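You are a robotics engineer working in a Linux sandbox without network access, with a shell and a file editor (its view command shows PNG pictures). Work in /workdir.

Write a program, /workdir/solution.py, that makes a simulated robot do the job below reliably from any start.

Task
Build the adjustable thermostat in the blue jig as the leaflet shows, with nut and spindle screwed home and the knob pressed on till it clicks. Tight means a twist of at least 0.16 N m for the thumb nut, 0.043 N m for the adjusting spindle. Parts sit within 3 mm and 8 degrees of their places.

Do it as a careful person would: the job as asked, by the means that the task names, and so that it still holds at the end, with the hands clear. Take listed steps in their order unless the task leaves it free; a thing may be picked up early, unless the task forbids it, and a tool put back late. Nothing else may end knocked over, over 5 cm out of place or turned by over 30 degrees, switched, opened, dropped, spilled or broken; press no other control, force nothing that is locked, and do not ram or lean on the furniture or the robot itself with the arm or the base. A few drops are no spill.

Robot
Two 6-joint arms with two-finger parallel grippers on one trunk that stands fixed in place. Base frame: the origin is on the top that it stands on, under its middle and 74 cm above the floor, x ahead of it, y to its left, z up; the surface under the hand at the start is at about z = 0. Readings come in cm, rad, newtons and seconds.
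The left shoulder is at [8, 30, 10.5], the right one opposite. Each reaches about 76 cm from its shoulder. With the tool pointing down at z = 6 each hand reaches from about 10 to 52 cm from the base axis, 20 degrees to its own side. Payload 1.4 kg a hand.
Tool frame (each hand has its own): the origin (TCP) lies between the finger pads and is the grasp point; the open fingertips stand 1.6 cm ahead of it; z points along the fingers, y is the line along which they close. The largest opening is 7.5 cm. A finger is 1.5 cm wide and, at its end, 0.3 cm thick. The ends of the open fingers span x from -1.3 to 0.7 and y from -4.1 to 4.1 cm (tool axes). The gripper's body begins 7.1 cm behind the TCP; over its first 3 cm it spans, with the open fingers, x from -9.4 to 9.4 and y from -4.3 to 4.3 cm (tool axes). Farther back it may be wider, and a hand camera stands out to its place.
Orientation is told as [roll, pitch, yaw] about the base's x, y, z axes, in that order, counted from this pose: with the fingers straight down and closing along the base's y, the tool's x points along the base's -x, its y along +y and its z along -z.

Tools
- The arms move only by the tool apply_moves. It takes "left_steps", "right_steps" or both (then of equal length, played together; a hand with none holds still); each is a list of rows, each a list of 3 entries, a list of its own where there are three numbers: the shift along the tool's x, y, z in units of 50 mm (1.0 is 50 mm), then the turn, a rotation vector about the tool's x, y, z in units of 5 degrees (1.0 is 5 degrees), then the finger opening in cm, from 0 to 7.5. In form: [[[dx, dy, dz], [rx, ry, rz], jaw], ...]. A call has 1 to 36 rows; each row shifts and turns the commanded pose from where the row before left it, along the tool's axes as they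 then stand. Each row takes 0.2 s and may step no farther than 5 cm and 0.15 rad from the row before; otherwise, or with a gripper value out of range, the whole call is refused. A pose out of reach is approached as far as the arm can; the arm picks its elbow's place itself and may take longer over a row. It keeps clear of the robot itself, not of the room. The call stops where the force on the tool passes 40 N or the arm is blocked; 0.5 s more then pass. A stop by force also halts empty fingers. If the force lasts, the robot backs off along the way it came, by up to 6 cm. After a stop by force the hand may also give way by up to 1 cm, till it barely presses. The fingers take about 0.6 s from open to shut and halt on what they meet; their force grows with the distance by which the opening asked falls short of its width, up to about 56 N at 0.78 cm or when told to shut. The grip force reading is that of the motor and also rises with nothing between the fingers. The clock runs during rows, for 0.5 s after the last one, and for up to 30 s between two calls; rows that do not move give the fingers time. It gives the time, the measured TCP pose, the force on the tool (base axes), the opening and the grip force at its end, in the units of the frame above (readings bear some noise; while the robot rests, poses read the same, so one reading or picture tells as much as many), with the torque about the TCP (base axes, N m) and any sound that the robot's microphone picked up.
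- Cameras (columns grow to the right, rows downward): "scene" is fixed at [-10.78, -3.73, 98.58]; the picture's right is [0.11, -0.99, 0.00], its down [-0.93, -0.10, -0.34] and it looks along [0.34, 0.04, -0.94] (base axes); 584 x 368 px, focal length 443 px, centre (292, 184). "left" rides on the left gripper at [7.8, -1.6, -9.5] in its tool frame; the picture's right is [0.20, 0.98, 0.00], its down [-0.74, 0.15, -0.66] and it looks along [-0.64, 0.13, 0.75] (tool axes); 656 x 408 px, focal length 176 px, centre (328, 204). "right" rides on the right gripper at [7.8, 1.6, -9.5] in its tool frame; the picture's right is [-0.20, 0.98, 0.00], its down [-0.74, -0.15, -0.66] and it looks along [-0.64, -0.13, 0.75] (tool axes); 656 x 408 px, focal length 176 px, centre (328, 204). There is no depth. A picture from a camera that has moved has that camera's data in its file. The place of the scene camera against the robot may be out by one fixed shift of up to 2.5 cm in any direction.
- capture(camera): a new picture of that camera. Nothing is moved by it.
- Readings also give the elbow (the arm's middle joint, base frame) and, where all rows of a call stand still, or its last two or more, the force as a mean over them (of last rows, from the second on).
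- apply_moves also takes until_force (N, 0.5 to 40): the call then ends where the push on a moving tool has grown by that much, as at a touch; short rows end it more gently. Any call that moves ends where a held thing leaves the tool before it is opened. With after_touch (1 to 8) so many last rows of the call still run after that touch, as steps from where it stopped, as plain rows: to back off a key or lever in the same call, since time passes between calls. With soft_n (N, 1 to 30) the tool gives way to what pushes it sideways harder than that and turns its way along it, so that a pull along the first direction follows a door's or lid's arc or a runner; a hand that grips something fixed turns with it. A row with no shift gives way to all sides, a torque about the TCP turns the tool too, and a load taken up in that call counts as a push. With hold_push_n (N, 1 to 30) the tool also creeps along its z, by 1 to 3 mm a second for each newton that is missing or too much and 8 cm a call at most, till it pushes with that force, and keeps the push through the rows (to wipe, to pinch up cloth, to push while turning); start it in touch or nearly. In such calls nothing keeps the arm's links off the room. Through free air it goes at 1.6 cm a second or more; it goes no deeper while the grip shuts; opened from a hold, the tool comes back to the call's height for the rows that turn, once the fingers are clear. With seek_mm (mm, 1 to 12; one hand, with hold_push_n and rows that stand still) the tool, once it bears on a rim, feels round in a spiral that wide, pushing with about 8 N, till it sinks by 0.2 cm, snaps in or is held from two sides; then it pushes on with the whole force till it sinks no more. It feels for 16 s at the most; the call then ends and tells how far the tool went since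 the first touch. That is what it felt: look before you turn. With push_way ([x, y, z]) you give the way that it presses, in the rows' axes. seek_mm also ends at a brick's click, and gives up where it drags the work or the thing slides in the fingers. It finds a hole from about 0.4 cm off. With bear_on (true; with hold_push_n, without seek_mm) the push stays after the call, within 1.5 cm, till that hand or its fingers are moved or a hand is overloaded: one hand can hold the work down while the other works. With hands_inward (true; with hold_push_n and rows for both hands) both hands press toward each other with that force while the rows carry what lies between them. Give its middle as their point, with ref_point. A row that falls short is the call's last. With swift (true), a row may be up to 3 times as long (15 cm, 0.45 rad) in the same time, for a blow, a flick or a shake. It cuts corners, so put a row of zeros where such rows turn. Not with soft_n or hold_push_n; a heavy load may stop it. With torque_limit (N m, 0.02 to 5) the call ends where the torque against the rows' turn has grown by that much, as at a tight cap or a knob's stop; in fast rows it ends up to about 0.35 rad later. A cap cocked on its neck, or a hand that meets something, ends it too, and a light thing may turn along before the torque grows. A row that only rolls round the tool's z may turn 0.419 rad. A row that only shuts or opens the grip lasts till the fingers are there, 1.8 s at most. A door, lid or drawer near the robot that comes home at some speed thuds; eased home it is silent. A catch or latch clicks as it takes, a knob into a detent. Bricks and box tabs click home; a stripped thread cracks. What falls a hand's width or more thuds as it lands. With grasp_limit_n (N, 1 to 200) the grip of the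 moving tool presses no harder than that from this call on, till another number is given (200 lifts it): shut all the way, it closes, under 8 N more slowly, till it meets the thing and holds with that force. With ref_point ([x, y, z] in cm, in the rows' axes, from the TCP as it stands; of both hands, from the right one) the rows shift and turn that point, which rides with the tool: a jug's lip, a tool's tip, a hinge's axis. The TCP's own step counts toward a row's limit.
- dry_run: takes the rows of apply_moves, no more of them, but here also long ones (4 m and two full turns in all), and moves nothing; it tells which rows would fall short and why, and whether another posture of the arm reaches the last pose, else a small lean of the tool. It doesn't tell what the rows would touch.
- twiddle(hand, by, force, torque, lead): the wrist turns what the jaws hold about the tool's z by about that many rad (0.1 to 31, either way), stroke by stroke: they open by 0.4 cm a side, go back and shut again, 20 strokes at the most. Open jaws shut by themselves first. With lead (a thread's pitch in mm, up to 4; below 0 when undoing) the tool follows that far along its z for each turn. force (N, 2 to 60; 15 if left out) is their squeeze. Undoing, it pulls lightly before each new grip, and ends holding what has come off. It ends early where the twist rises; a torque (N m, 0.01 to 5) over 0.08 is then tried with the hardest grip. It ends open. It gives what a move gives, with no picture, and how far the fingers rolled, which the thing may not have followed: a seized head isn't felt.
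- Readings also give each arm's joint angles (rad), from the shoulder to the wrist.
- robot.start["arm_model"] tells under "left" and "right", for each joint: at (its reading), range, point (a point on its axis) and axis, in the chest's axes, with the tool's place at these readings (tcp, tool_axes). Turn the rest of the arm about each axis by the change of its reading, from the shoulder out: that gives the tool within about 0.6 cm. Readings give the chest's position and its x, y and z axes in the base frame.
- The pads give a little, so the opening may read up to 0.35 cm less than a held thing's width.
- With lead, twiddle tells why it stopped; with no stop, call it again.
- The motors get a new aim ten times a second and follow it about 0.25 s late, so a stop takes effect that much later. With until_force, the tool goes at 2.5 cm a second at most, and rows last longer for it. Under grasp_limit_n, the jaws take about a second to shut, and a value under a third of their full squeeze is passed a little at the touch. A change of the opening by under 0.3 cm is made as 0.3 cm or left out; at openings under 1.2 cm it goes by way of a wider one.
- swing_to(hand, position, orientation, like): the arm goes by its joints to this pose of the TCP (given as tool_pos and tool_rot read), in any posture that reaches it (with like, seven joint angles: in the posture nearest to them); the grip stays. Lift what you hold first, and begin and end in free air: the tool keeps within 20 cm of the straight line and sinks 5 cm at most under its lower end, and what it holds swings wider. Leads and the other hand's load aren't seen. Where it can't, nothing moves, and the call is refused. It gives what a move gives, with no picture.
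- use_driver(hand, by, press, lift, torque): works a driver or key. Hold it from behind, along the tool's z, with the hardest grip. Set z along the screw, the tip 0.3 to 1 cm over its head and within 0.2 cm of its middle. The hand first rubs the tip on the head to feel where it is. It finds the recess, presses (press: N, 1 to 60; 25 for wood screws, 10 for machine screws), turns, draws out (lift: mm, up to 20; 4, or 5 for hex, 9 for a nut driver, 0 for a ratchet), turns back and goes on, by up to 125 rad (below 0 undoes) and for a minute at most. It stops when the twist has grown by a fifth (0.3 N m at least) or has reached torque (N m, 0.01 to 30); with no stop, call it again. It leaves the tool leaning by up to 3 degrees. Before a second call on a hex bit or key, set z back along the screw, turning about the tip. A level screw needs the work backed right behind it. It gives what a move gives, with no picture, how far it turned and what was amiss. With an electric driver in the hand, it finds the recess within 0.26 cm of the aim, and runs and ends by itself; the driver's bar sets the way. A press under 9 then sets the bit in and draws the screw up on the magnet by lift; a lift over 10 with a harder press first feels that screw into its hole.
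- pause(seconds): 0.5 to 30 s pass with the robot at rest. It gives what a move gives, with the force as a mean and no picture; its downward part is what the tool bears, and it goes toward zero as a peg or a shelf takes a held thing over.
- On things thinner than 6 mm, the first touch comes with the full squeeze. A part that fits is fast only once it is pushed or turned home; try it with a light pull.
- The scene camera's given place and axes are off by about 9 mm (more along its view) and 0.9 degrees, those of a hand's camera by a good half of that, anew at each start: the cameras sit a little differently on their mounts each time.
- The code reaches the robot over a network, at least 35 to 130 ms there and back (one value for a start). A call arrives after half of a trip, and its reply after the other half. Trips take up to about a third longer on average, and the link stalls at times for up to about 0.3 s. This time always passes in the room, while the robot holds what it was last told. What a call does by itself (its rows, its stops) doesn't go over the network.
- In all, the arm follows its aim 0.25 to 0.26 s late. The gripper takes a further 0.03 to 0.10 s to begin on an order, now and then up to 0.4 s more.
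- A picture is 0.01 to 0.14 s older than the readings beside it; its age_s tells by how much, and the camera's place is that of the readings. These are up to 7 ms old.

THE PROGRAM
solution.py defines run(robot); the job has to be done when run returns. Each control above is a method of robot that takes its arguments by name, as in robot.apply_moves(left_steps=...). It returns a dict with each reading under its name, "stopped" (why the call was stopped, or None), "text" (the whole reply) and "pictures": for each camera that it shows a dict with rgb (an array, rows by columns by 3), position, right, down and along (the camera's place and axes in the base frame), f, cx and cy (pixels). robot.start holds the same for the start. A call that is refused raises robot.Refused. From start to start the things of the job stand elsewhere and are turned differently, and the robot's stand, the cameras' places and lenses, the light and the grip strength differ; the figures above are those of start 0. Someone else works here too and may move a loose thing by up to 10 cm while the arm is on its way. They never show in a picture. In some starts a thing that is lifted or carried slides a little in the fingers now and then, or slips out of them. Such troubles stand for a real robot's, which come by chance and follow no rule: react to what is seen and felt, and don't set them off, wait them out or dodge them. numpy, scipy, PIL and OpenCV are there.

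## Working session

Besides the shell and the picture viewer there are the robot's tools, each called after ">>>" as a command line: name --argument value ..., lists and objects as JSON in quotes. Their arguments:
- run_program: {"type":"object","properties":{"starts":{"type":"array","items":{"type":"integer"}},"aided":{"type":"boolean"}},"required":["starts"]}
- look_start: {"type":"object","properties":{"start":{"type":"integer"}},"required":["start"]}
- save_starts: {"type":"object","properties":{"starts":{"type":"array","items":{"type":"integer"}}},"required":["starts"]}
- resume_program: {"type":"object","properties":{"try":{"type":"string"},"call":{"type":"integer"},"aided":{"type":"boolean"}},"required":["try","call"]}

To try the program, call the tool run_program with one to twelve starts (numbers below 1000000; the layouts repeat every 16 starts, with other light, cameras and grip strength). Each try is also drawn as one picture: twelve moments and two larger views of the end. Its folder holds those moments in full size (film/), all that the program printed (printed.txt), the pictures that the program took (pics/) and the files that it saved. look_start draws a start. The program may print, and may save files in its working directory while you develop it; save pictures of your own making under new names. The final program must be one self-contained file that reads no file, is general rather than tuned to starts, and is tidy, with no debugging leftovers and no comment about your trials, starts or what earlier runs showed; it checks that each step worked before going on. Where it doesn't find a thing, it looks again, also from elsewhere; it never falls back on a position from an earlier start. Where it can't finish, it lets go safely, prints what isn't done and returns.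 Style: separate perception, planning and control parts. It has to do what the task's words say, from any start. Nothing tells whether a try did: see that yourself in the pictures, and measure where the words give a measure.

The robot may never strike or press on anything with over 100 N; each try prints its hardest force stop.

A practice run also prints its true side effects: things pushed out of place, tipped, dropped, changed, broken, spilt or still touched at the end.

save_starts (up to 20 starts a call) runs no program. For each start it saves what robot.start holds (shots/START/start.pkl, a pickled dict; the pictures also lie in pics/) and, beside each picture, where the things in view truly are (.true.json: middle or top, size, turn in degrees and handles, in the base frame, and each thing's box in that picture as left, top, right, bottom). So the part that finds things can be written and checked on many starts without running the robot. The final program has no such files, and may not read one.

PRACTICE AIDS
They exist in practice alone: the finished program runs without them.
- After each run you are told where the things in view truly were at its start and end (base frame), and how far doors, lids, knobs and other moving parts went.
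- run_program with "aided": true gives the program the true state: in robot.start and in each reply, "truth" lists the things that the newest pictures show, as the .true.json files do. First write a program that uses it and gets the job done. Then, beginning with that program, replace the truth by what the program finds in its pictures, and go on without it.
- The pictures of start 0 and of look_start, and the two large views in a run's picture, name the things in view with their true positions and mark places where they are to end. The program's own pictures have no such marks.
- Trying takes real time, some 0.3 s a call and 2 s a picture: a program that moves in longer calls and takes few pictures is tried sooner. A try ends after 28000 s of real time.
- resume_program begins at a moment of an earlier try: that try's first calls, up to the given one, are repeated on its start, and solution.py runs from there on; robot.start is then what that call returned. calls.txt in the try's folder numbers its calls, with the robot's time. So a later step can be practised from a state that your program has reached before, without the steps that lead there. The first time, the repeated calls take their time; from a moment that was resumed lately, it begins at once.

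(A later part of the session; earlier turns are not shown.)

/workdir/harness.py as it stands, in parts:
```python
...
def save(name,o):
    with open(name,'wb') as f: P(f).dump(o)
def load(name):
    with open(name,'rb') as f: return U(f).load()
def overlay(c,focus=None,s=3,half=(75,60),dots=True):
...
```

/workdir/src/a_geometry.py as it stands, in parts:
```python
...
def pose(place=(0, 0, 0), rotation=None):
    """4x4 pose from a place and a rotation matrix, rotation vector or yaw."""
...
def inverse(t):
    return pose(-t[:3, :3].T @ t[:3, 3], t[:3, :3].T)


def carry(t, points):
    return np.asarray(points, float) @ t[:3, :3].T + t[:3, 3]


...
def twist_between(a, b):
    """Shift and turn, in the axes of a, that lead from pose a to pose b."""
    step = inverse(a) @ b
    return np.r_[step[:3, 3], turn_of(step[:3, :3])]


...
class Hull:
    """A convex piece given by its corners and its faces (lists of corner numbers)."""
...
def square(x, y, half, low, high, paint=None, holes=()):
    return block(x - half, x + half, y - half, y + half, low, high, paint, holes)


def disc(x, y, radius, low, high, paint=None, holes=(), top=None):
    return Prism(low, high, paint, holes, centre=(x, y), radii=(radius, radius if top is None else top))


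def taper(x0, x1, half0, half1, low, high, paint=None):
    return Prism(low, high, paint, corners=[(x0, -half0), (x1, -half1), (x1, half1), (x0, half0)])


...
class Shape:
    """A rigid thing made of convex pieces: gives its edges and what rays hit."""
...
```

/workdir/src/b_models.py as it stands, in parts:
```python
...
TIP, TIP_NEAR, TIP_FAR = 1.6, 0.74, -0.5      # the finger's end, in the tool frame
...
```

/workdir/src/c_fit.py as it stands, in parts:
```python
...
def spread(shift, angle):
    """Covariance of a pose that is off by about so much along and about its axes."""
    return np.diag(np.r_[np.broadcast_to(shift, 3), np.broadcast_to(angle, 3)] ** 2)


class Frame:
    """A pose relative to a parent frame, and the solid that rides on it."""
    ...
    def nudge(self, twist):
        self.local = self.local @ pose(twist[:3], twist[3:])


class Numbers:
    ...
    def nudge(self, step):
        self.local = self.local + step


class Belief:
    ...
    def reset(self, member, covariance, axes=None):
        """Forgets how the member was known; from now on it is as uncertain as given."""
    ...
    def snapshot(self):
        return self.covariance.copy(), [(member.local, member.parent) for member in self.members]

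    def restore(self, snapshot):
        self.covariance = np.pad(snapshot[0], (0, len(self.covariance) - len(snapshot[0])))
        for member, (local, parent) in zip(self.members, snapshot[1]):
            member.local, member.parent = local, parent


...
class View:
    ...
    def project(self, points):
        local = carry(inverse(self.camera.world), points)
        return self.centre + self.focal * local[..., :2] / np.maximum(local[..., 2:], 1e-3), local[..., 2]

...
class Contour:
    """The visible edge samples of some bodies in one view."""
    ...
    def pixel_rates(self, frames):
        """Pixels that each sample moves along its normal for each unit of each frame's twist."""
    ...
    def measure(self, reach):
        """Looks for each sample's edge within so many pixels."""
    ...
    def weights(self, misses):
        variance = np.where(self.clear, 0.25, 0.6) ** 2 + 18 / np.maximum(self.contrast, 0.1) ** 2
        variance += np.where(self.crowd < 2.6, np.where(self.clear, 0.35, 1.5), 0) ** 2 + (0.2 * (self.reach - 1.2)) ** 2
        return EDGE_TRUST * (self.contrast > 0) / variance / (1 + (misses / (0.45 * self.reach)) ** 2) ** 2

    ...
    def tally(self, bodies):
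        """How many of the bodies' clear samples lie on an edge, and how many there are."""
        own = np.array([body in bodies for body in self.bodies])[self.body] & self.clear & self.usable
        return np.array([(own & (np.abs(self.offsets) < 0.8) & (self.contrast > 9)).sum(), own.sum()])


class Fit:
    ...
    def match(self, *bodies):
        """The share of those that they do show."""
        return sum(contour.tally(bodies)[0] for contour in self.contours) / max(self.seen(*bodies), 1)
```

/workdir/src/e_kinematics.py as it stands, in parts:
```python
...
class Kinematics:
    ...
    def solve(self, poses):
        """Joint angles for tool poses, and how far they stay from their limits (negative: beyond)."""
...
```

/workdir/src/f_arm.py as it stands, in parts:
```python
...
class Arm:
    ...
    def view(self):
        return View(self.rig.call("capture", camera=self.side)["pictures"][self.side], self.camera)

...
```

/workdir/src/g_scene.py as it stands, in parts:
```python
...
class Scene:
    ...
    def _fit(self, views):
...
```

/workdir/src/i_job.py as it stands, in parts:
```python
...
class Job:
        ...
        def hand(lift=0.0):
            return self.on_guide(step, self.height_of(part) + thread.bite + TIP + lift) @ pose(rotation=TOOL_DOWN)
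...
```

View /workdir/v/m.png

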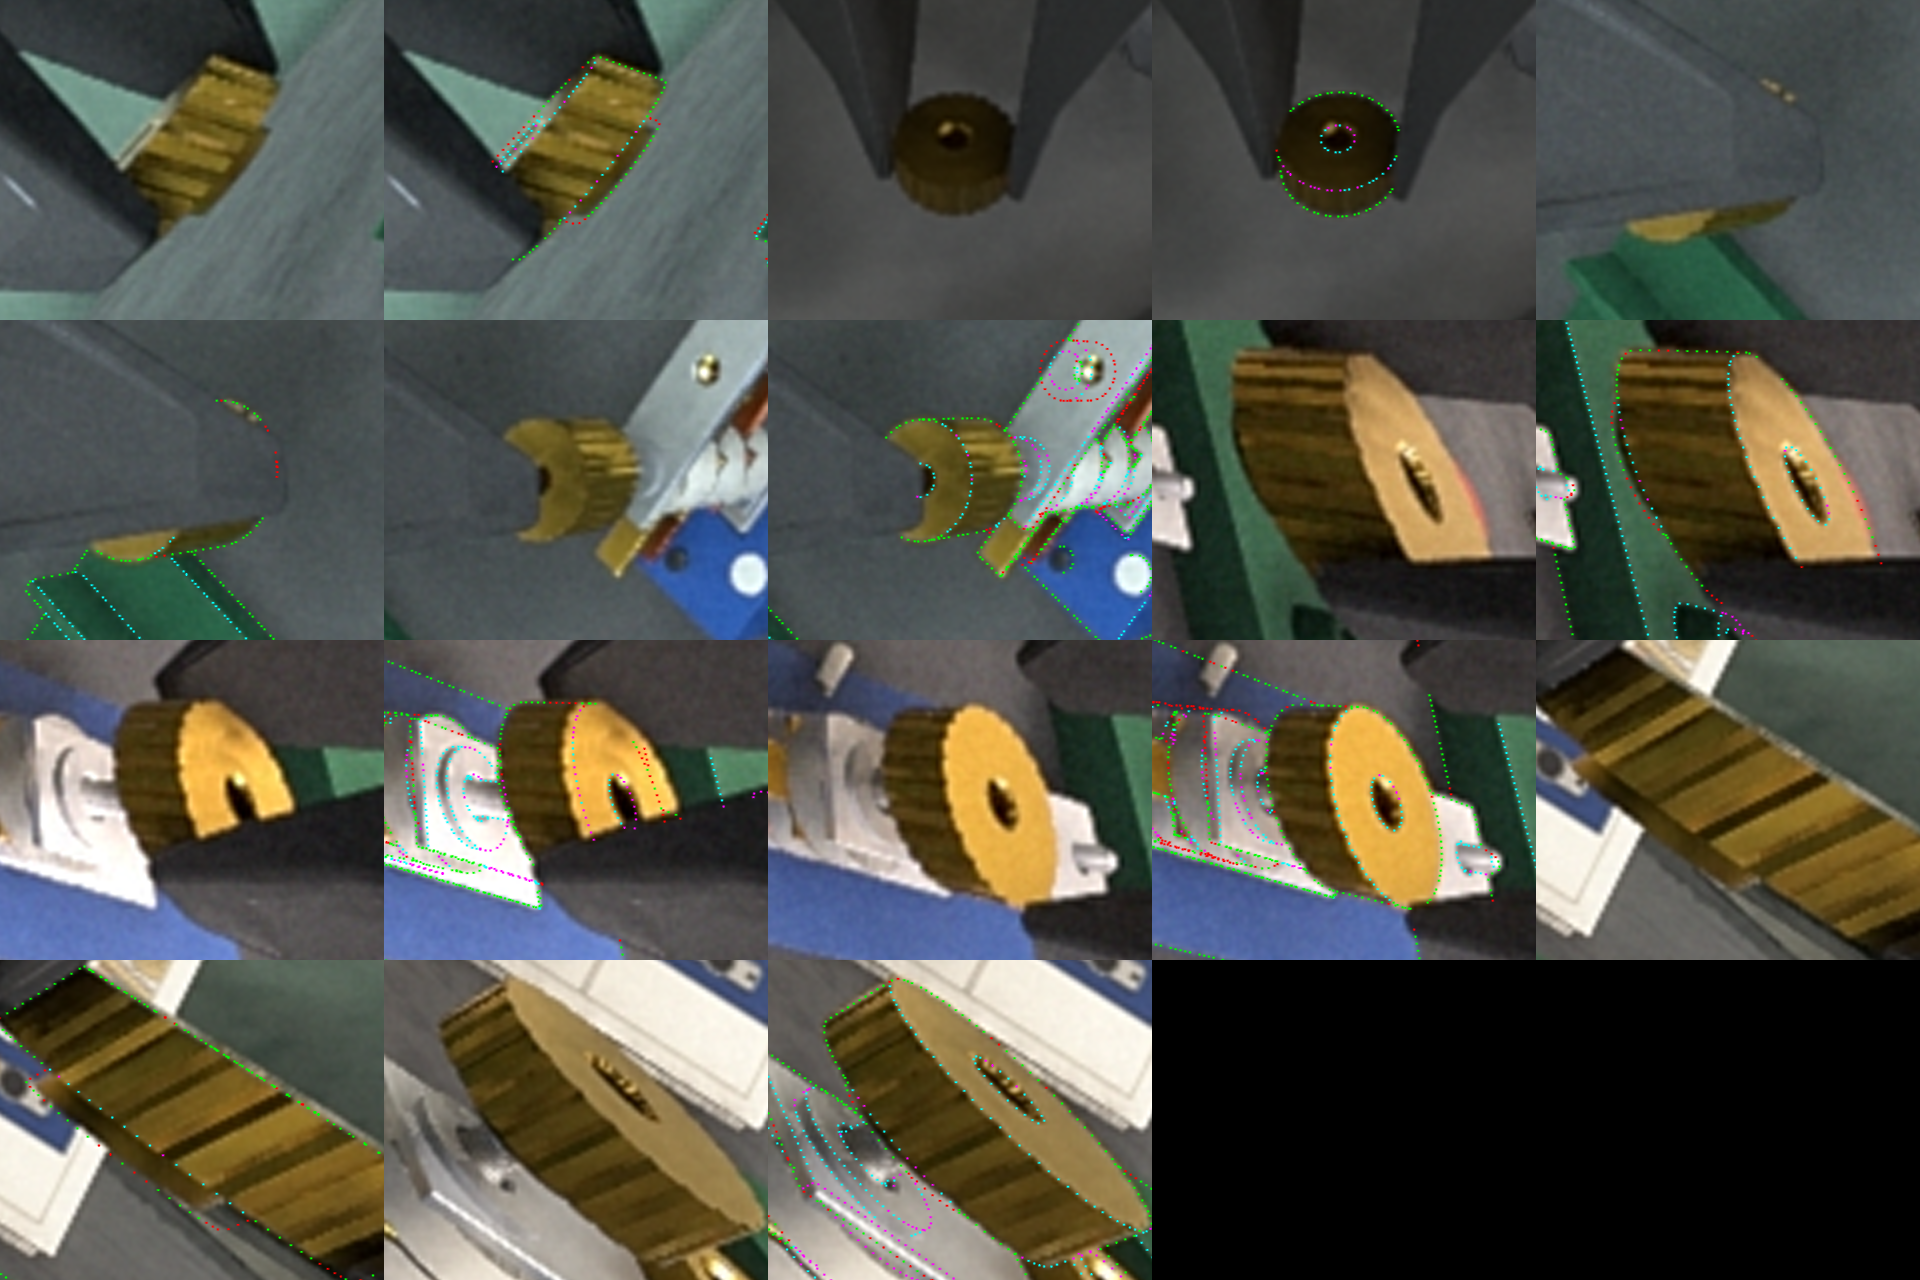

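```bash
cd /workdir && cat > t21.py <<'E'
import sys,glob
from harness import *
name,kind,sc,hw,hh,cols,mx=sys.argv[1],sys.argv[2],*map(int,sys.argv[3:8])
c_=[]
for f in sorted(glob.glob(f'runs/026*/dbg/*{kind}.pkl')):
    s,views,part=load(f)
    if part.name!=name: continue
    if kind=='load': s.belief.reset(part,spread(.05,.02))
    fit=s._fit(views); c=fit.contours[-1]
    c_.append((c.view.project(part.middle)[1],f,c,part,fit.match(part)))
c_.sort(key=lambda r:r[0]); ims=[]
for d,f,c,part,m in c_[:mx]:
    print(f,round(d,1),round(m,2)); k=np.clip(d/8,.6,1.6); half=(int(hw/k),int(hh/k))
    ims+=[cv2.resize(overlay(c,part.middle,int(sc*k+1),half,dd),(2*hw*sc,2*hh*sc),interpolation=cv2.INTER_AREA) for dd in (False,True)]
ims+=[ims[0]*0]*(-len(ims)%cols)
cv2.imwrite('v/m.png',np.vstack([np.hstack(ims[k:k+cols]) for k in range(0,len(ims),cols)]))
E
./py t21.py brass load 2 110 85 4 6
```

```text
Traceback (most recent call last):
  File "/workdir/t21.py", line 13, in <module>
    print(f,round(d,1),round(m,2)); k=np.clip(d/8,.6,1.6); half=(int(hw/k),int(hh/k))
            ~~~~~^^^^^
TypeError: type numpy.ndarray doesn't define __round__ method
```

View /workdir/v/m.png

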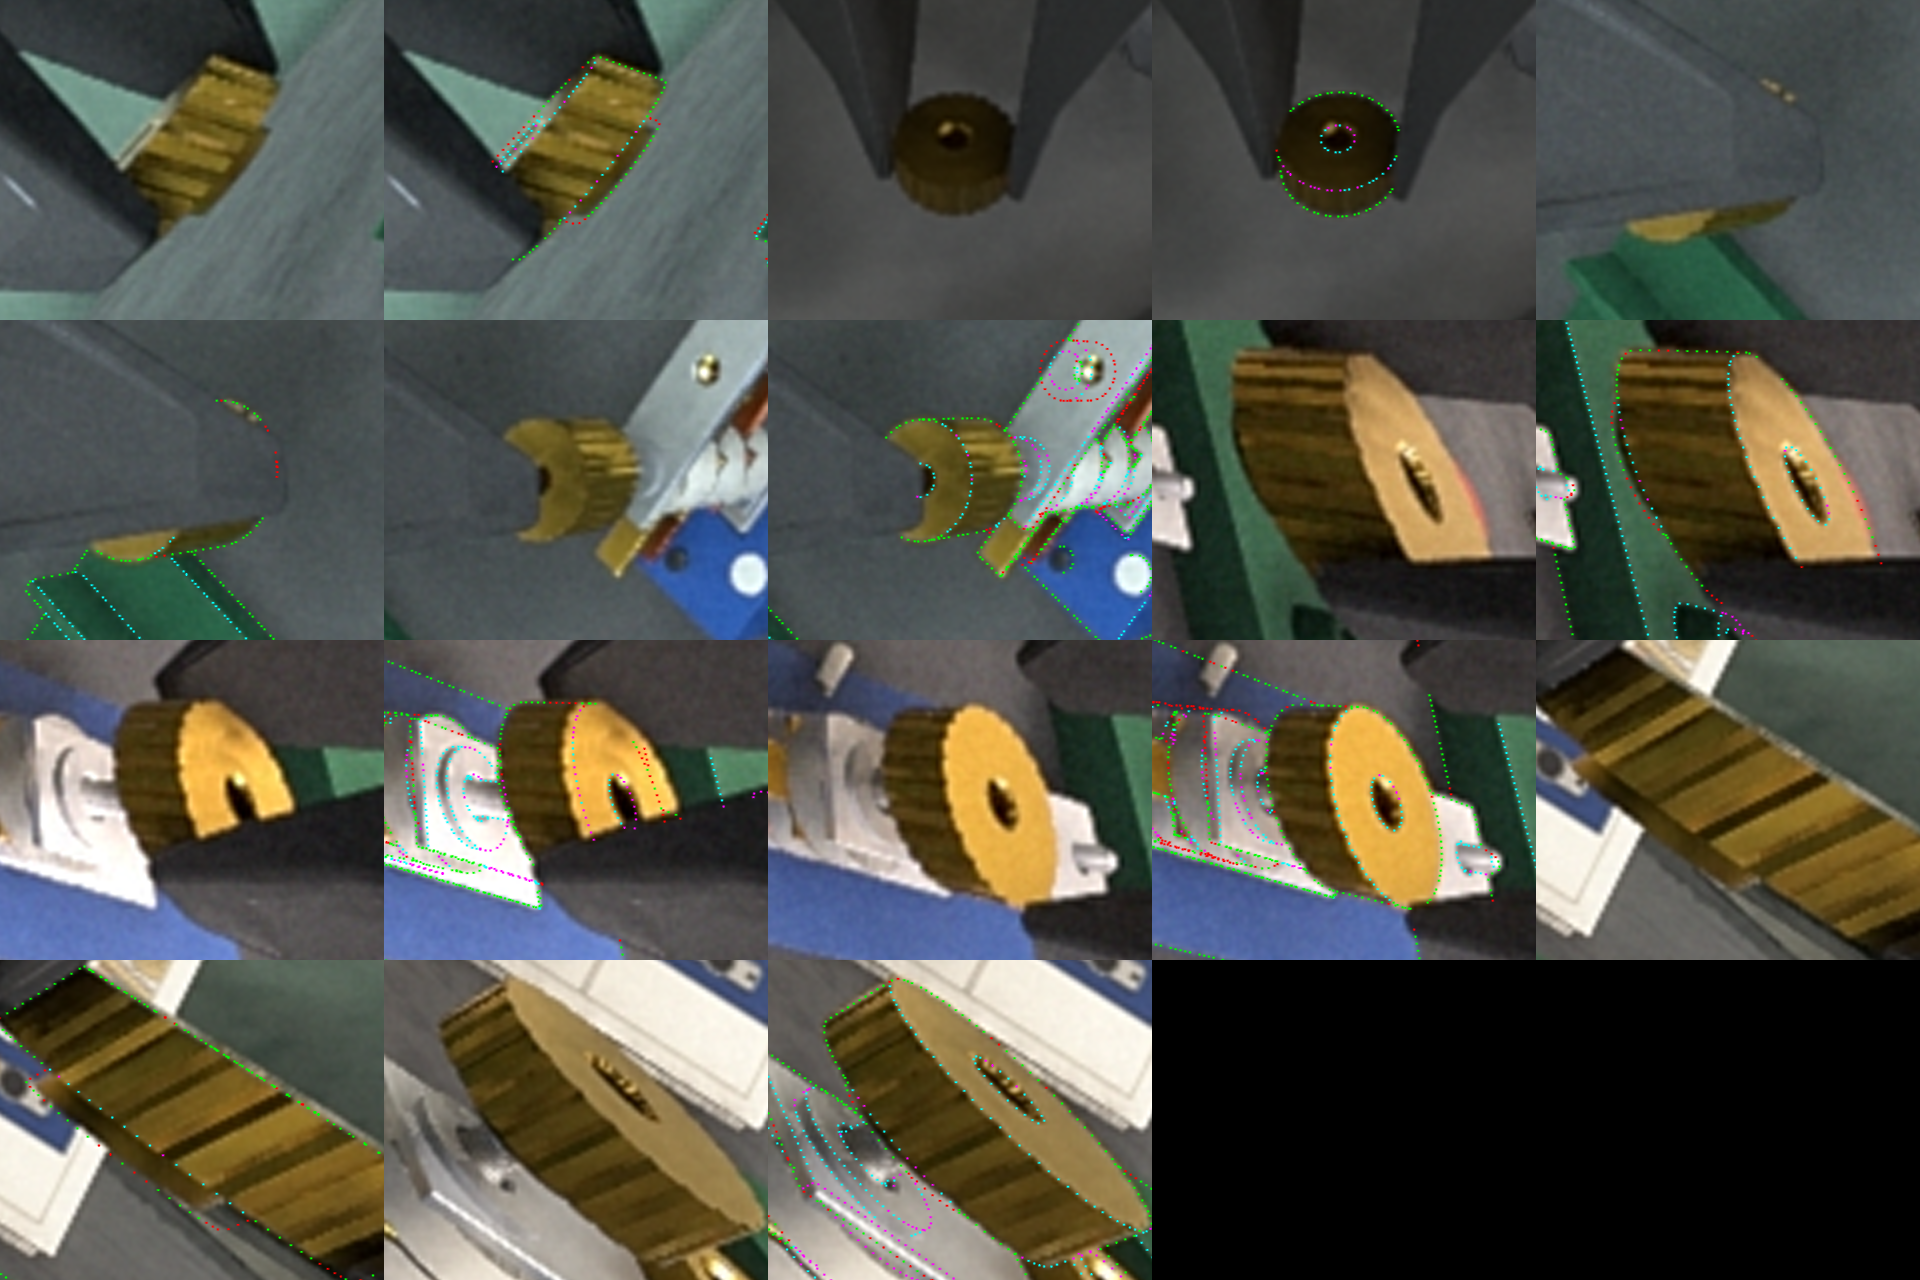

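```bash
cd /workdir && sed -i 's/c_.append((c.view.project(part.middle)\[1\],/c_.append((float(c.view.project(part.middle)[1]),/' t21.py && ./py t21.py brass load 2 100 75 4 6
```

```text
runs/026_start3/dbg/0132load.pkl 10.5 0.91
runs/026_start5/dbg/0116load.pkl 10.6 0.81
runs/026_start2/dbg/0134load.pkl 10.7 0.77
runs/026_start14/dbg/0138load.pkl 12.5 0.83
runs/026_start7/dbg/0142load.pkl 13.6 0.8
runs/026_start11/dbg/0128load.pkl 14.1 0.86
```

View /workdir/v/m.png

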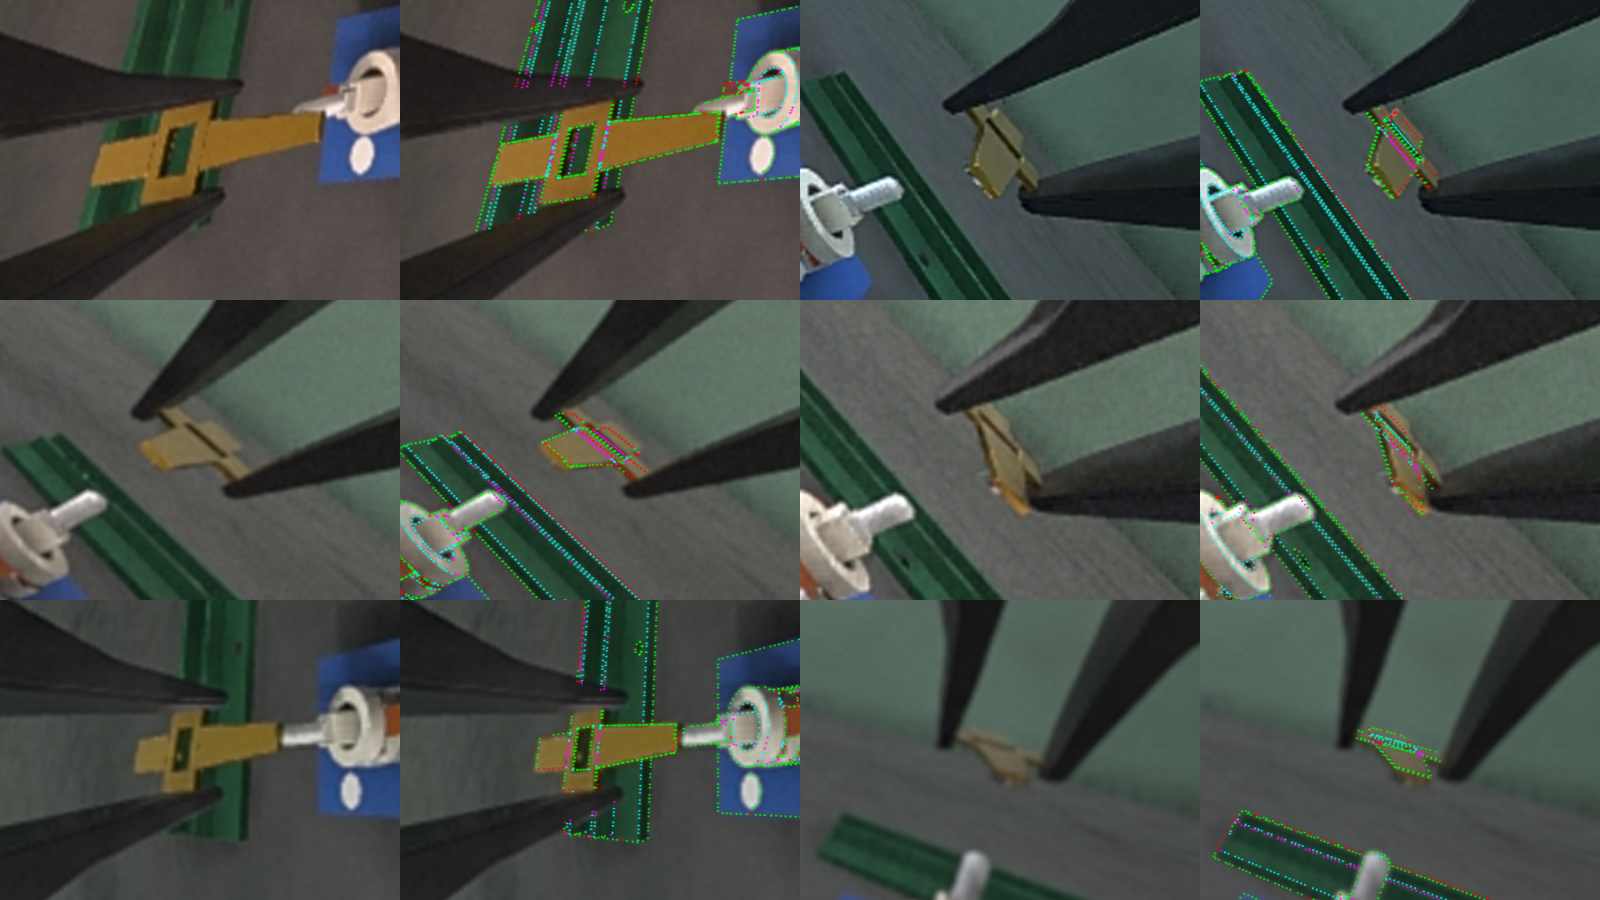

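```bash
cd /workdir && cat > t22.py <<'E'
import sys,glob
from harness import *
def bl(paint, hole, arm, tail, th):
    low = PLATE - th
    pieces = [square(0, 0, 0.9, low, PLATE, paint, [square(0, 0, hole, low, PLATE)]), taper(0.9, *arm, low, PLATE, paint)]
    return pieces + ([taper(-3.0, -0.9, tail, tail, low, PLATE, paint)] if tail else [])
def nut(z,r,R=1.2,H=1.2,bore=.33): return [disc(0,0,r,0,z,'brass'),disc(0,0,R,z,H,'brass',[disc(0,0,bore,z,H)])]
VAR={'brass':{th:bl("brass", 0.473, (4.4, 0.455, 0.26), 0.405,th) for th in(.03,.08,.12)},
 'copper':{th:bl("copper", 0.473, (3.5, 0.455, 0.352), 0.325,th)+ [disc(3.1, 0, 0.2, PLATE, 0.39, "steel")] for th in(.03,.08,.12)},
 'bimetal':{th:bl("zinc", 0.3, (4.6, 0.65, 0.55),None,th)+ [disc(CUP_X, 0, 0.4, PLATE, CUP_TOP, "zinc", [disc(CUP_X, 0, 0.28, 0.2, CUP_TOP)])] for th in(.03,.08,.12)},
 'nut':{k:nut(*k) for k in((.3,.5),(.3,.6),(.3,.6,1.17),(.3,.6,1.23),(.34,.6),(.3,.6,1.2,1.17),(.3,.6,1.2,1.2,.29))}}
data={}
for f in sorted(glob.glob('runs/026*/dbg/*[dt].pkl')):
    d=load(f)
    if d[2].name in VAR: data.setdefault(d[2].name,[]).append(d)
for name in VAR:
  for k,p in VAR[name].items():
    shape=Shape(p,.08); tot=[]
    for s,views,part in data[name]:
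        snap=s.belief.snapshot(); part.shape=shape; s.belief.reset(part,spread(.06,.025))
        f=s._fit(views); tot.append([c.tally([part]) for c in (f.contours[0],f.contours[-1])]); s.belief.restore(snap)
    t=np.array(tot); print(name,k,(t[...,0]/np.maximum(t[...,1],1)).mean(0),t[...,1].mean(0),flush=True)
E
./py t22.py; ./py t21.py pin load 5 24 24 8 12
```

```text
brass 0.03 [0.87 0.79] [227.38 138.69]
brass 0.08 [0.86 0.8 ] [220.   109.56]
brass 0.12 [0.86 0.83] [210.88 101.5 ]
copper 0.03 [0.84 0.78] [211.42 186.32]
copper 0.08 [0.84 0.81] [203.37 149.53]
copper 0.12 [0.82 0.82] [191.11 143.58]
bimetal 0.03 [0.85 0.77] [155.48 129.43]
bimetal 0.08 [0.85 0.77] [153.48 105.74]
bimetal 0.12 [0.85 0.79] [139.7   98.26]
nut (0.3, 0.5) [0.81 0.81] [59.67 74.22]
nut (0.3, 0.6) [0.86 0.89] [58.56 74.44]
nut (0.3, 0.6, 1.17) [0.88 0.85] [61.67 79.78]
nut (0.3, 0.6, 1.23) [0.6  0.77] [58.89 75.67]
nut (0.34, 0.6) [0.85 0.84] [59.56 78.89]
nut (0.3, 0.6, 1.2, 1.17) [0.86 0.87] [58.67 78.44]
nut (0.3, 0.6, 1.2, 1.2, 0.29) [0.86 0.9 ] [58.11 79.  ]
runs/026_start5/dbg/0050load.pkl 8.3 0.58
runs/026_start3/dbg/0056load.pkl 8.6 0.64
runs/026_start4/dbg/0048load.pkl 9.0 0.77
runs/026_start6/dbg/0055load.pkl 9.4 0.48
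runs/026_start2/dbg/0068load.pkl 9.9 0.59
runs/026_start12/dbg/0055load.pkl 10.0 0.43
runs/026_start8/dbg/0066load.pkl 11.4 0.81
runs/026_start13/dbg/0055load.pkl 11.8 0.5
runs/026_start7/dbg/0074load.pkl 12.1 1.0
runs/026_start11/dbg/0057load.pkl 12.8 0.89
runs/026_start2/dbg/0059load.pkl 12.8 0.89
runs/026_start14/dbg/0067load.pkl 14.9 0.88
```

View /workdir/v/m.png

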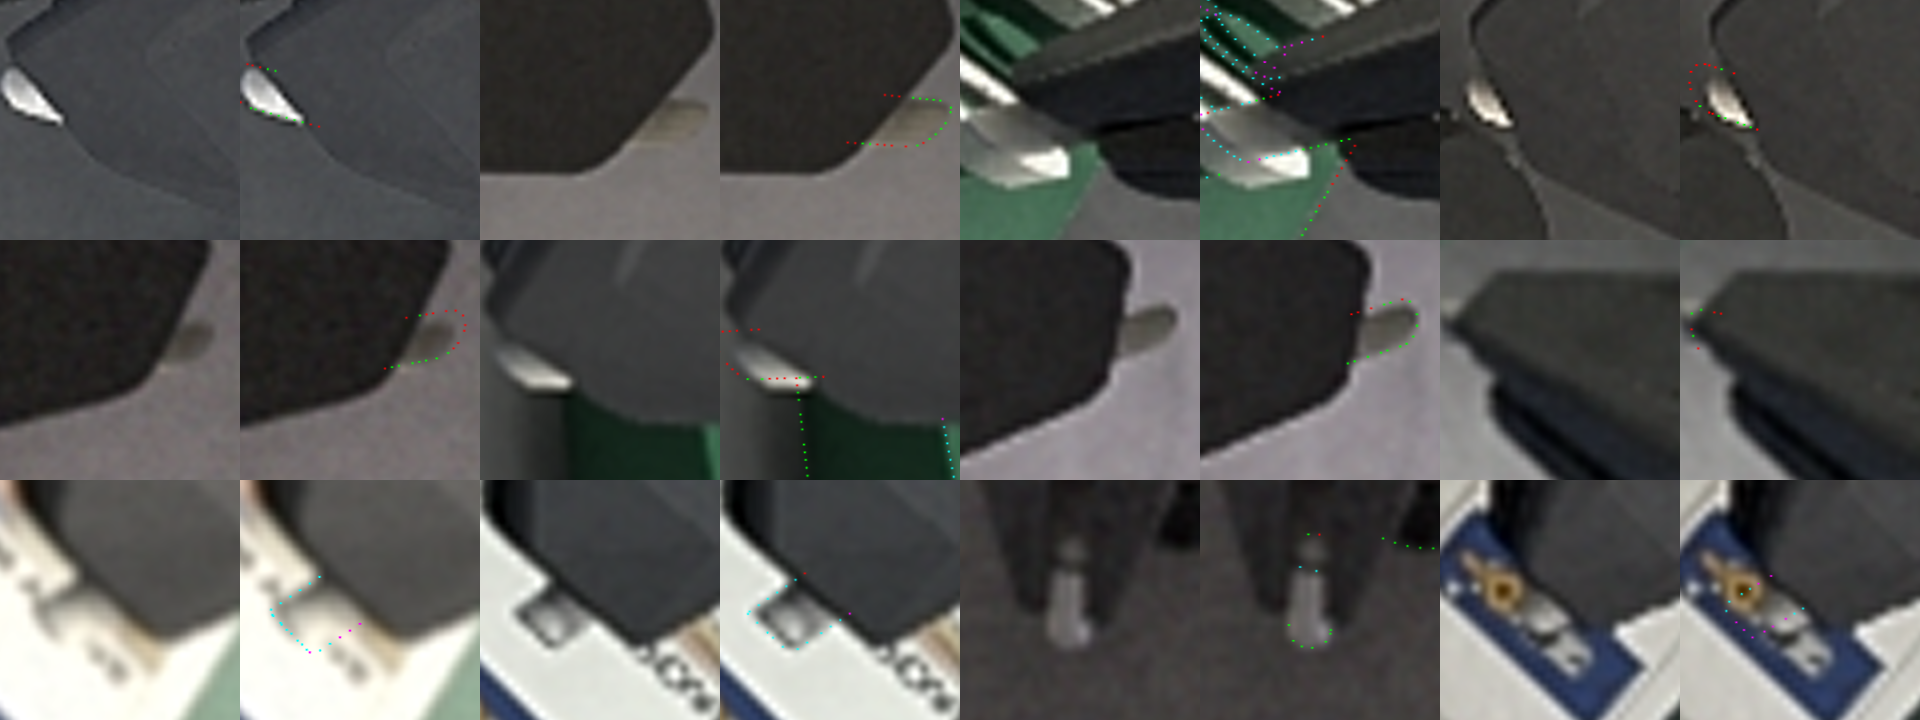

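```bash
cd /workdir && cat > t23.py <<'E'
import sys,glob
from harness import *
ims=[];res=[]
for f in sorted(glob.glob(f'runs/026*/dbg/*load.pkl')):
    s,views,part=load(f)
    if len(views)<2: continue
    s.belief.reset(part,spread(.05,.02)); s._fit(views); arm=[a for a in s.rig.arms if a.load][0]
    c=Contour(views[1],arm.fingers,s.things+s.robot_solids); c.measure(2.5)
    tip=carry(arm.hand.world,[0,0,1.2]); d=float(views[1].project(tip)[1])
    if part.name in('pin','tube') and len(ims)<15: ims.append(overlay(c,tip,5,(38,34)))
    h=s.belief.reset(Frame(np.eye(4),arm.hand),spread(.15,1e-4)); 
    for fi in arm.fingers: fi.parent=h
    F=Fit(s.belief,[(v,arm.fingers) for v in views],s.things+s.robot_solids,only=[h])
    res.append((f[10:17],arm.side,*h.local[:3,3]*10,F.match(*arm.fingers)))
for k in sorted(set(r[:2] for r in res)):
    a=np.array([r[2:] for r in res if r[:2]==k]); print(k,len(a),a.mean(0),a.std(0))
ims+=[ims[0]*0]*(-len(ims)%5)
cv2.imwrite('v/m.png',np.vstack([np.hstack(ims[k:k+5]) for k in range(0,len(ims),5)]))
E
./py t23.py
```

```text
('tart11/', 'left') 5 [-0.53  0.05  2.97  0.55] [0.74 0.21 1.28 0.07]
('tart11/', 'right') 8 [ 0.18 -0.16  3.14  0.53] [1.94 0.57 1.61 0.11]
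('tart12/', 'left') 9 [-0.61  0.1   3.57  0.63] [0.9  0.25 1.55 0.08]
('tart12/', 'right') 4 [-0.88 -0.4   3.65  0.61] [0.99 0.34 1.7  0.03]
('tart13/', 'left') 1 [-1.04  0.13  4.41  0.63] [0. 0. 0. 0.]
('tart13/', 'right') 2 [0.15 0.07 1.77 0.65] [1.22 0.34 0.73 0.09]
('tart14/', 'left') 5 [ 0.27 -0.16  1.88  0.56] [0.57 0.12 1.16 0.04]
('tart14/', 'right') 5 [ 0.26 -0.    2.05  0.69] [0.86 0.25 1.74 0.11]
('tart2/d', 'left') 7 [ 0.74 -0.15  1.13  0.64] [0.42 0.1  0.67 0.1 ]
('tart2/d', 'right') 6 [-0.23 -0.01  2.97  0.48] [1.03 0.34 1.68 0.15]
('tart3/d', 'left') 6 [ 0.18 -0.13  2.07  0.6 ] [1.   0.14 1.7  0.05]
('tart3/d', 'right') 5 [ 0.36 -0.03  3.01  0.57] [1.21 0.32 1.59 0.09]
('tart4/d', 'left') 4 [-0.66  0.19  2.85  0.58] [0.65 0.28 1.5  0.01]
('tart4/d', 'right') 2 [0.93 0.17 2.12 0.65] [0.32 0.04 0.12 0.03]
('tart5/d', 'left') 5 [-0.02 -0.09  2.43  0.64] [0.39 0.16 0.64 0.04]
('tart5/d', 'right') 6 [0.02 0.07 2.51 0.7 ] [1.12 0.17 1.5  0.06]
('tart6/d', 'left') 5 [0.05 0.03 1.44 0.6 ] [0.71 0.36 0.94 0.06]
('tart6/d', 'right') 7 [0.09 0.13 2.83 0.6 ] [0.78 0.17 1.17 0.12]
('tart7/d', 'left') 6 [-0.05 -0.01  2.84  0.55] [0.44 0.1  0.97 0.09]
('tart7/d', 'right') 5 [-0.4   0.02  2.19  0.55] [0.7  0.45 1.57 0.1 ]
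('tart8/d', 'left') 1 [ 0.74 -0.13  1.61  0.62] [0. 0. 0. 0.]
('tart8/d', 'right') 3 [-0.06  0.35  2.15  0.71] [1.38 0.55 2.24 0.12]
```

View /workdir/v/m.png

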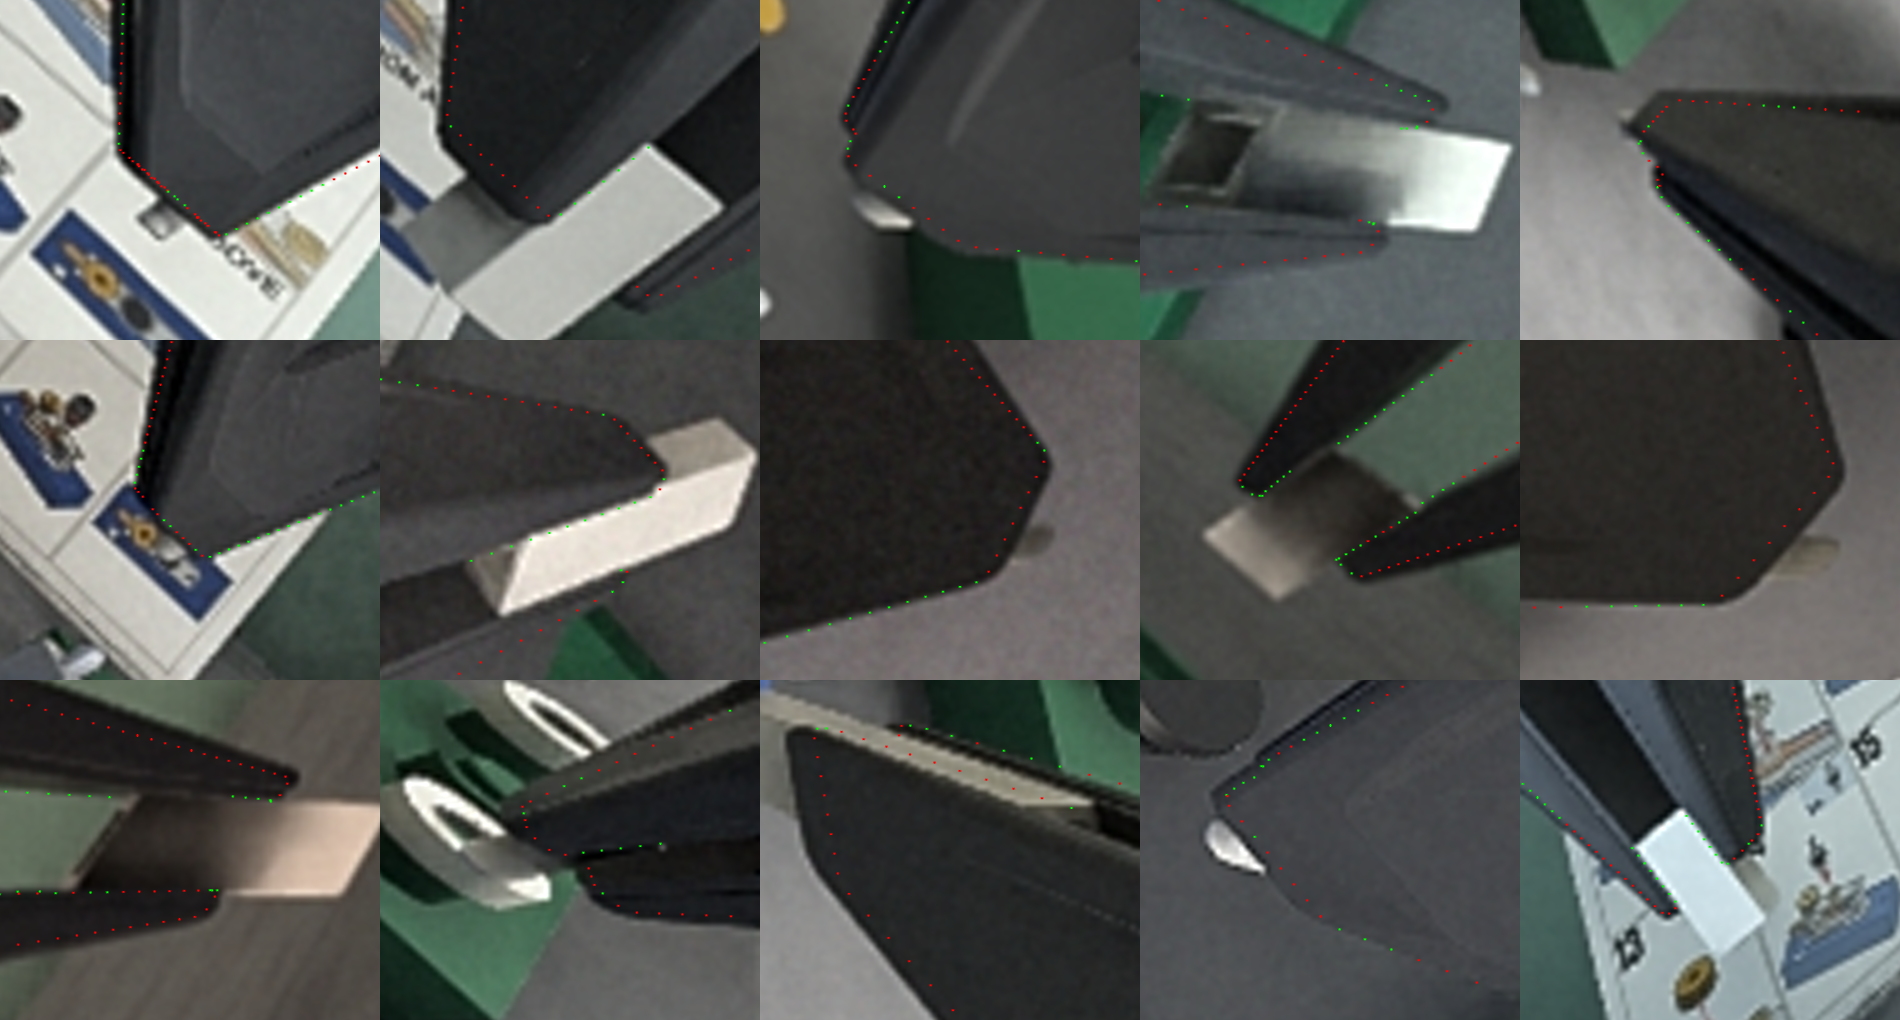

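```bash
cd /workdir && cat > t24.py <<'E'
import sys,glob
from harness import *
import c_fit
data=[]
for f in sorted(glob.glob(f'runs/026*/dbg/*[dt].pkl')):
    s,views,part=load(f)
    if len(views)<2: continue
    if 'load' in f: s.belief.reset(part,spread(.05,.02))
    fit=s._fit(views); arm=[a for a in s.rig.arms if a.camera is views[0].camera][0]
    if fit.match(s.fixtures['jig'])<.85 or min(c.tally([s.fixtures['jig']])[1] for c in fit.contours)<60: continue
    own=views[0].camera.world
    for v in views: v.camera=Frame(inverse(own)@v.camera.world)
    others=[Frame(inverse(own)@t.world,None,t.shape) for t in s.things+s.leaflets+[x for x in s.robot_solids if x not in arm.fingers]]
    for v in views: v.__dict__.pop('tints',None)
    data.append(((f[10:17],arm.side),inverse(arm.camera.local),arm.gap,views,others,'load' in f))
save('fing.pkl',data); print(len(data))
E
./py t24.py; cat > t25.py <<'E'
import sys,glob
from harness import *
import c_fit
data=load('fing.pkl')
S=np.array(((TIP, TIP_NEAR, TIP_FAR, 0.0, 0.3),(0.6,.8,-1.3,0.0,.45), (-1.3, 0.905, -2.83, 0.04, 0.7),(-3.4,.93,-4.66,.16,1.5),(-5.47, 0.955, -6.47, 0.29, 2.32), (-6.1, 0.95, -8.0, 0.36, 2.38)))
def finger(side,S):
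    rings = [[(near, side * inner, z), (far, side * inner, z), (far, side * outer, z), (near, side * outer, z)] for z, near, far, inner, outer in S]
    faces = [(0, 1, 2, 3), (4, 5, 6, 7), (0, 1, 5, 4), (1, 2, 6, 5), (2, 3, 7, 6), (3, 0, 4, 7)]
    return Shape([Hull(a + b, faces, "hand") for a, b in zip(rings, rings[1:])], 0.15)
keys=sorted(set(d[0] for d in data)); H={k:Frame([d[1] for d in data if d[0]==k][0]) for k in keys}; H0={k:H[k].local.copy() for k in keys}
n=S.size+1; gapoff=0.
for it,reach in enumerate((3.4,3,2.5,2,2,1.5,1.5)):
    F2=(finger(1,S),finger(-1,S)); c_fit.FINGERS=F2; N=np.zeros((n+6*len(keys),)*2); b=np.zeros(len(N)); tal=np.zeros((2,2)); ims=[]
    for key,_,gap,views,others,loaded in data:
        h=H[key]; fs=[Frame(pose((0,sd*(gap+gapoff*loaded)/2,0)),h,sh) for sd,sh in zip((1,-1),F2)]
        for vi,v in enumerate(views):
            c=Contour(v,fs,others); c.measure(reach); tal[vi]+=c.tally(fs)
            if not len(c.pixels): continue
            r=c.pixel_rates([h]); p=c.rows[:,:3].copy(); sd=np.array([1,-1])[c.body]; p[:,1]*=sd
            k=np.clip(np.searchsorted(-S[:,0],-p[:,2])-1,0,len(S)-2); t=(p[:,2]-S[k,0])/(S[k+1,0]-S[k,0]); sec=S[k]*(1-t[:,None])+S[k+1]*t[:,None]
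            u=np.clip((p[:,0]-sec[:,2])/(sec[:,1]-sec[:,2]),0,1); w=np.clip((p[:,1]-sec[:,3])/(sec[:,4]-sec[:,3]),0,1)
            J=np.zeros((len(p),len(N))); e=np.arange(len(p))
            for kk,sh in ((k,1-t),(k+1,t)):
                for j,val in enumerate((r[:,2],r[:,0]*u,r[:,0]*(1-u),r[:,1]*sd*(1-w),r[:,1]*sd*w)): J[e,kk*5+j]+=sh*val
            J[:,n-1]=r[:,1]*sd/2*loaded; i=n+6*keys.index(key); J[:,i:i+6]=r
            W=c.weights(c.offsets*.7)*c.usable*(c.contrast>6)*np.where(p[:,2]>-1.3,1,.3); N+=(J.T*W)@J; b+=(J.T*W)@c.offsets
            if vi and len(ims)<15 and it==6 and data.index([d for d in data if d[3] is views][0] )%9==0 if 0 else 0: pass
    pr=np.r_[np.tile([1e-4,.2,.2,.2,.2],len(S)),.1,np.tile([.3,.3,.3,.02,.02,.02],len(keys))]; pr[0]=1e-4; pr[1]=1e-4; pr[3]=1e-4
    off=np.r_[np.zeros(n),np.concatenate([twist_between(H0[k],H[k].local) for k in keys])]
    st=np.linalg.solve(N+np.diag(pr**-2.),b-off/pr**2); S+=st[:n-1].reshape(S.shape); gapoff+=st[n-1]
    for i,k in enumerate(keys): H[k].nudge(st[n+6*i:n+6*i+6])
    print(it,tal[:,0]/tal[:,1],round(gapoff,3),flush=True)
np.set_printoptions(precision=3); print(S); T=np.array([twist_between(H0[k],H[k].local) for k in keys]); print(T.mean(0),T.std(0))
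tip=np.array([carry(inverse(H0[k])@H[k].local,[.12,0,1.6])-[.12,0,1.6] for k in keys]); print('tip shift',tip.mean(0),tip.std(0))
print('mounts',np.array([inverse(H[k].local)[:3,3]*[1,1 if k[1]=='right' else -1,1] for k in keys]).mean(0),np.array([inverse(H0[k])[:3,3]*[1,1 if k[1]=='right' else -1,1] for k in keys]).mean(0))
ims=[]
for key,_,gap,views,others,loaded in data[::9][:15]:
    fs=[Frame(pose((0,sd*(gap+gapoff*loaded)/2,0)),H[key],sh) for sd,sh in zip((1,-1),F2)]
    c=Contour(views[1],fs,others); c.measure(2); ims.append(overlay(c,carry(H[key].world,[0,0,.3]),3,(62,56)))
ims+=[ims[0]*0]*(-len(ims)%5)
cv2.imwrite('v/m.png',np.vstack([np.hstack(ims[k:k+5]) for k in range(0,len(ims),5)]))
E
time ./py t25.py
```

```text
199
0 [0.65 0.32] 0.004
1 [0.84 0.48] 0.003
2 [0.87 0.59] 0.004
3 [0.88 0.64] 0.004
4 [0.88 0.68] 0.004
5 [0.88 0.7 ] 0.003
6 [0.88 0.71] 0.003
[[ 1.6    0.74  -0.31   0.     0.283]
 [ 0.6    0.782 -1.231 -0.     0.445]
 [-1.3    0.793 -2.916  0.092  0.797]
 [-3.4    0.812 -4.569  0.214  1.706]
 [-5.47   0.809 -5.961  0.352  2.545]
 [-6.1    0.219 -7.393  0.467  2.596]]
[-0.066 -0.006  0.088 -0.     0.006  0.   ] [0.017 0.025 0.041 0.005 0.003 0.003]
tip shift [-0.056 -0.006  0.087] [0.018 0.018 0.041]
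mounts [ 7.907  1.697 -9.349] [ 7.788  1.61  -9.318]
real	0m26.632s
user	0m52.073s
sys	0m0.224s
```

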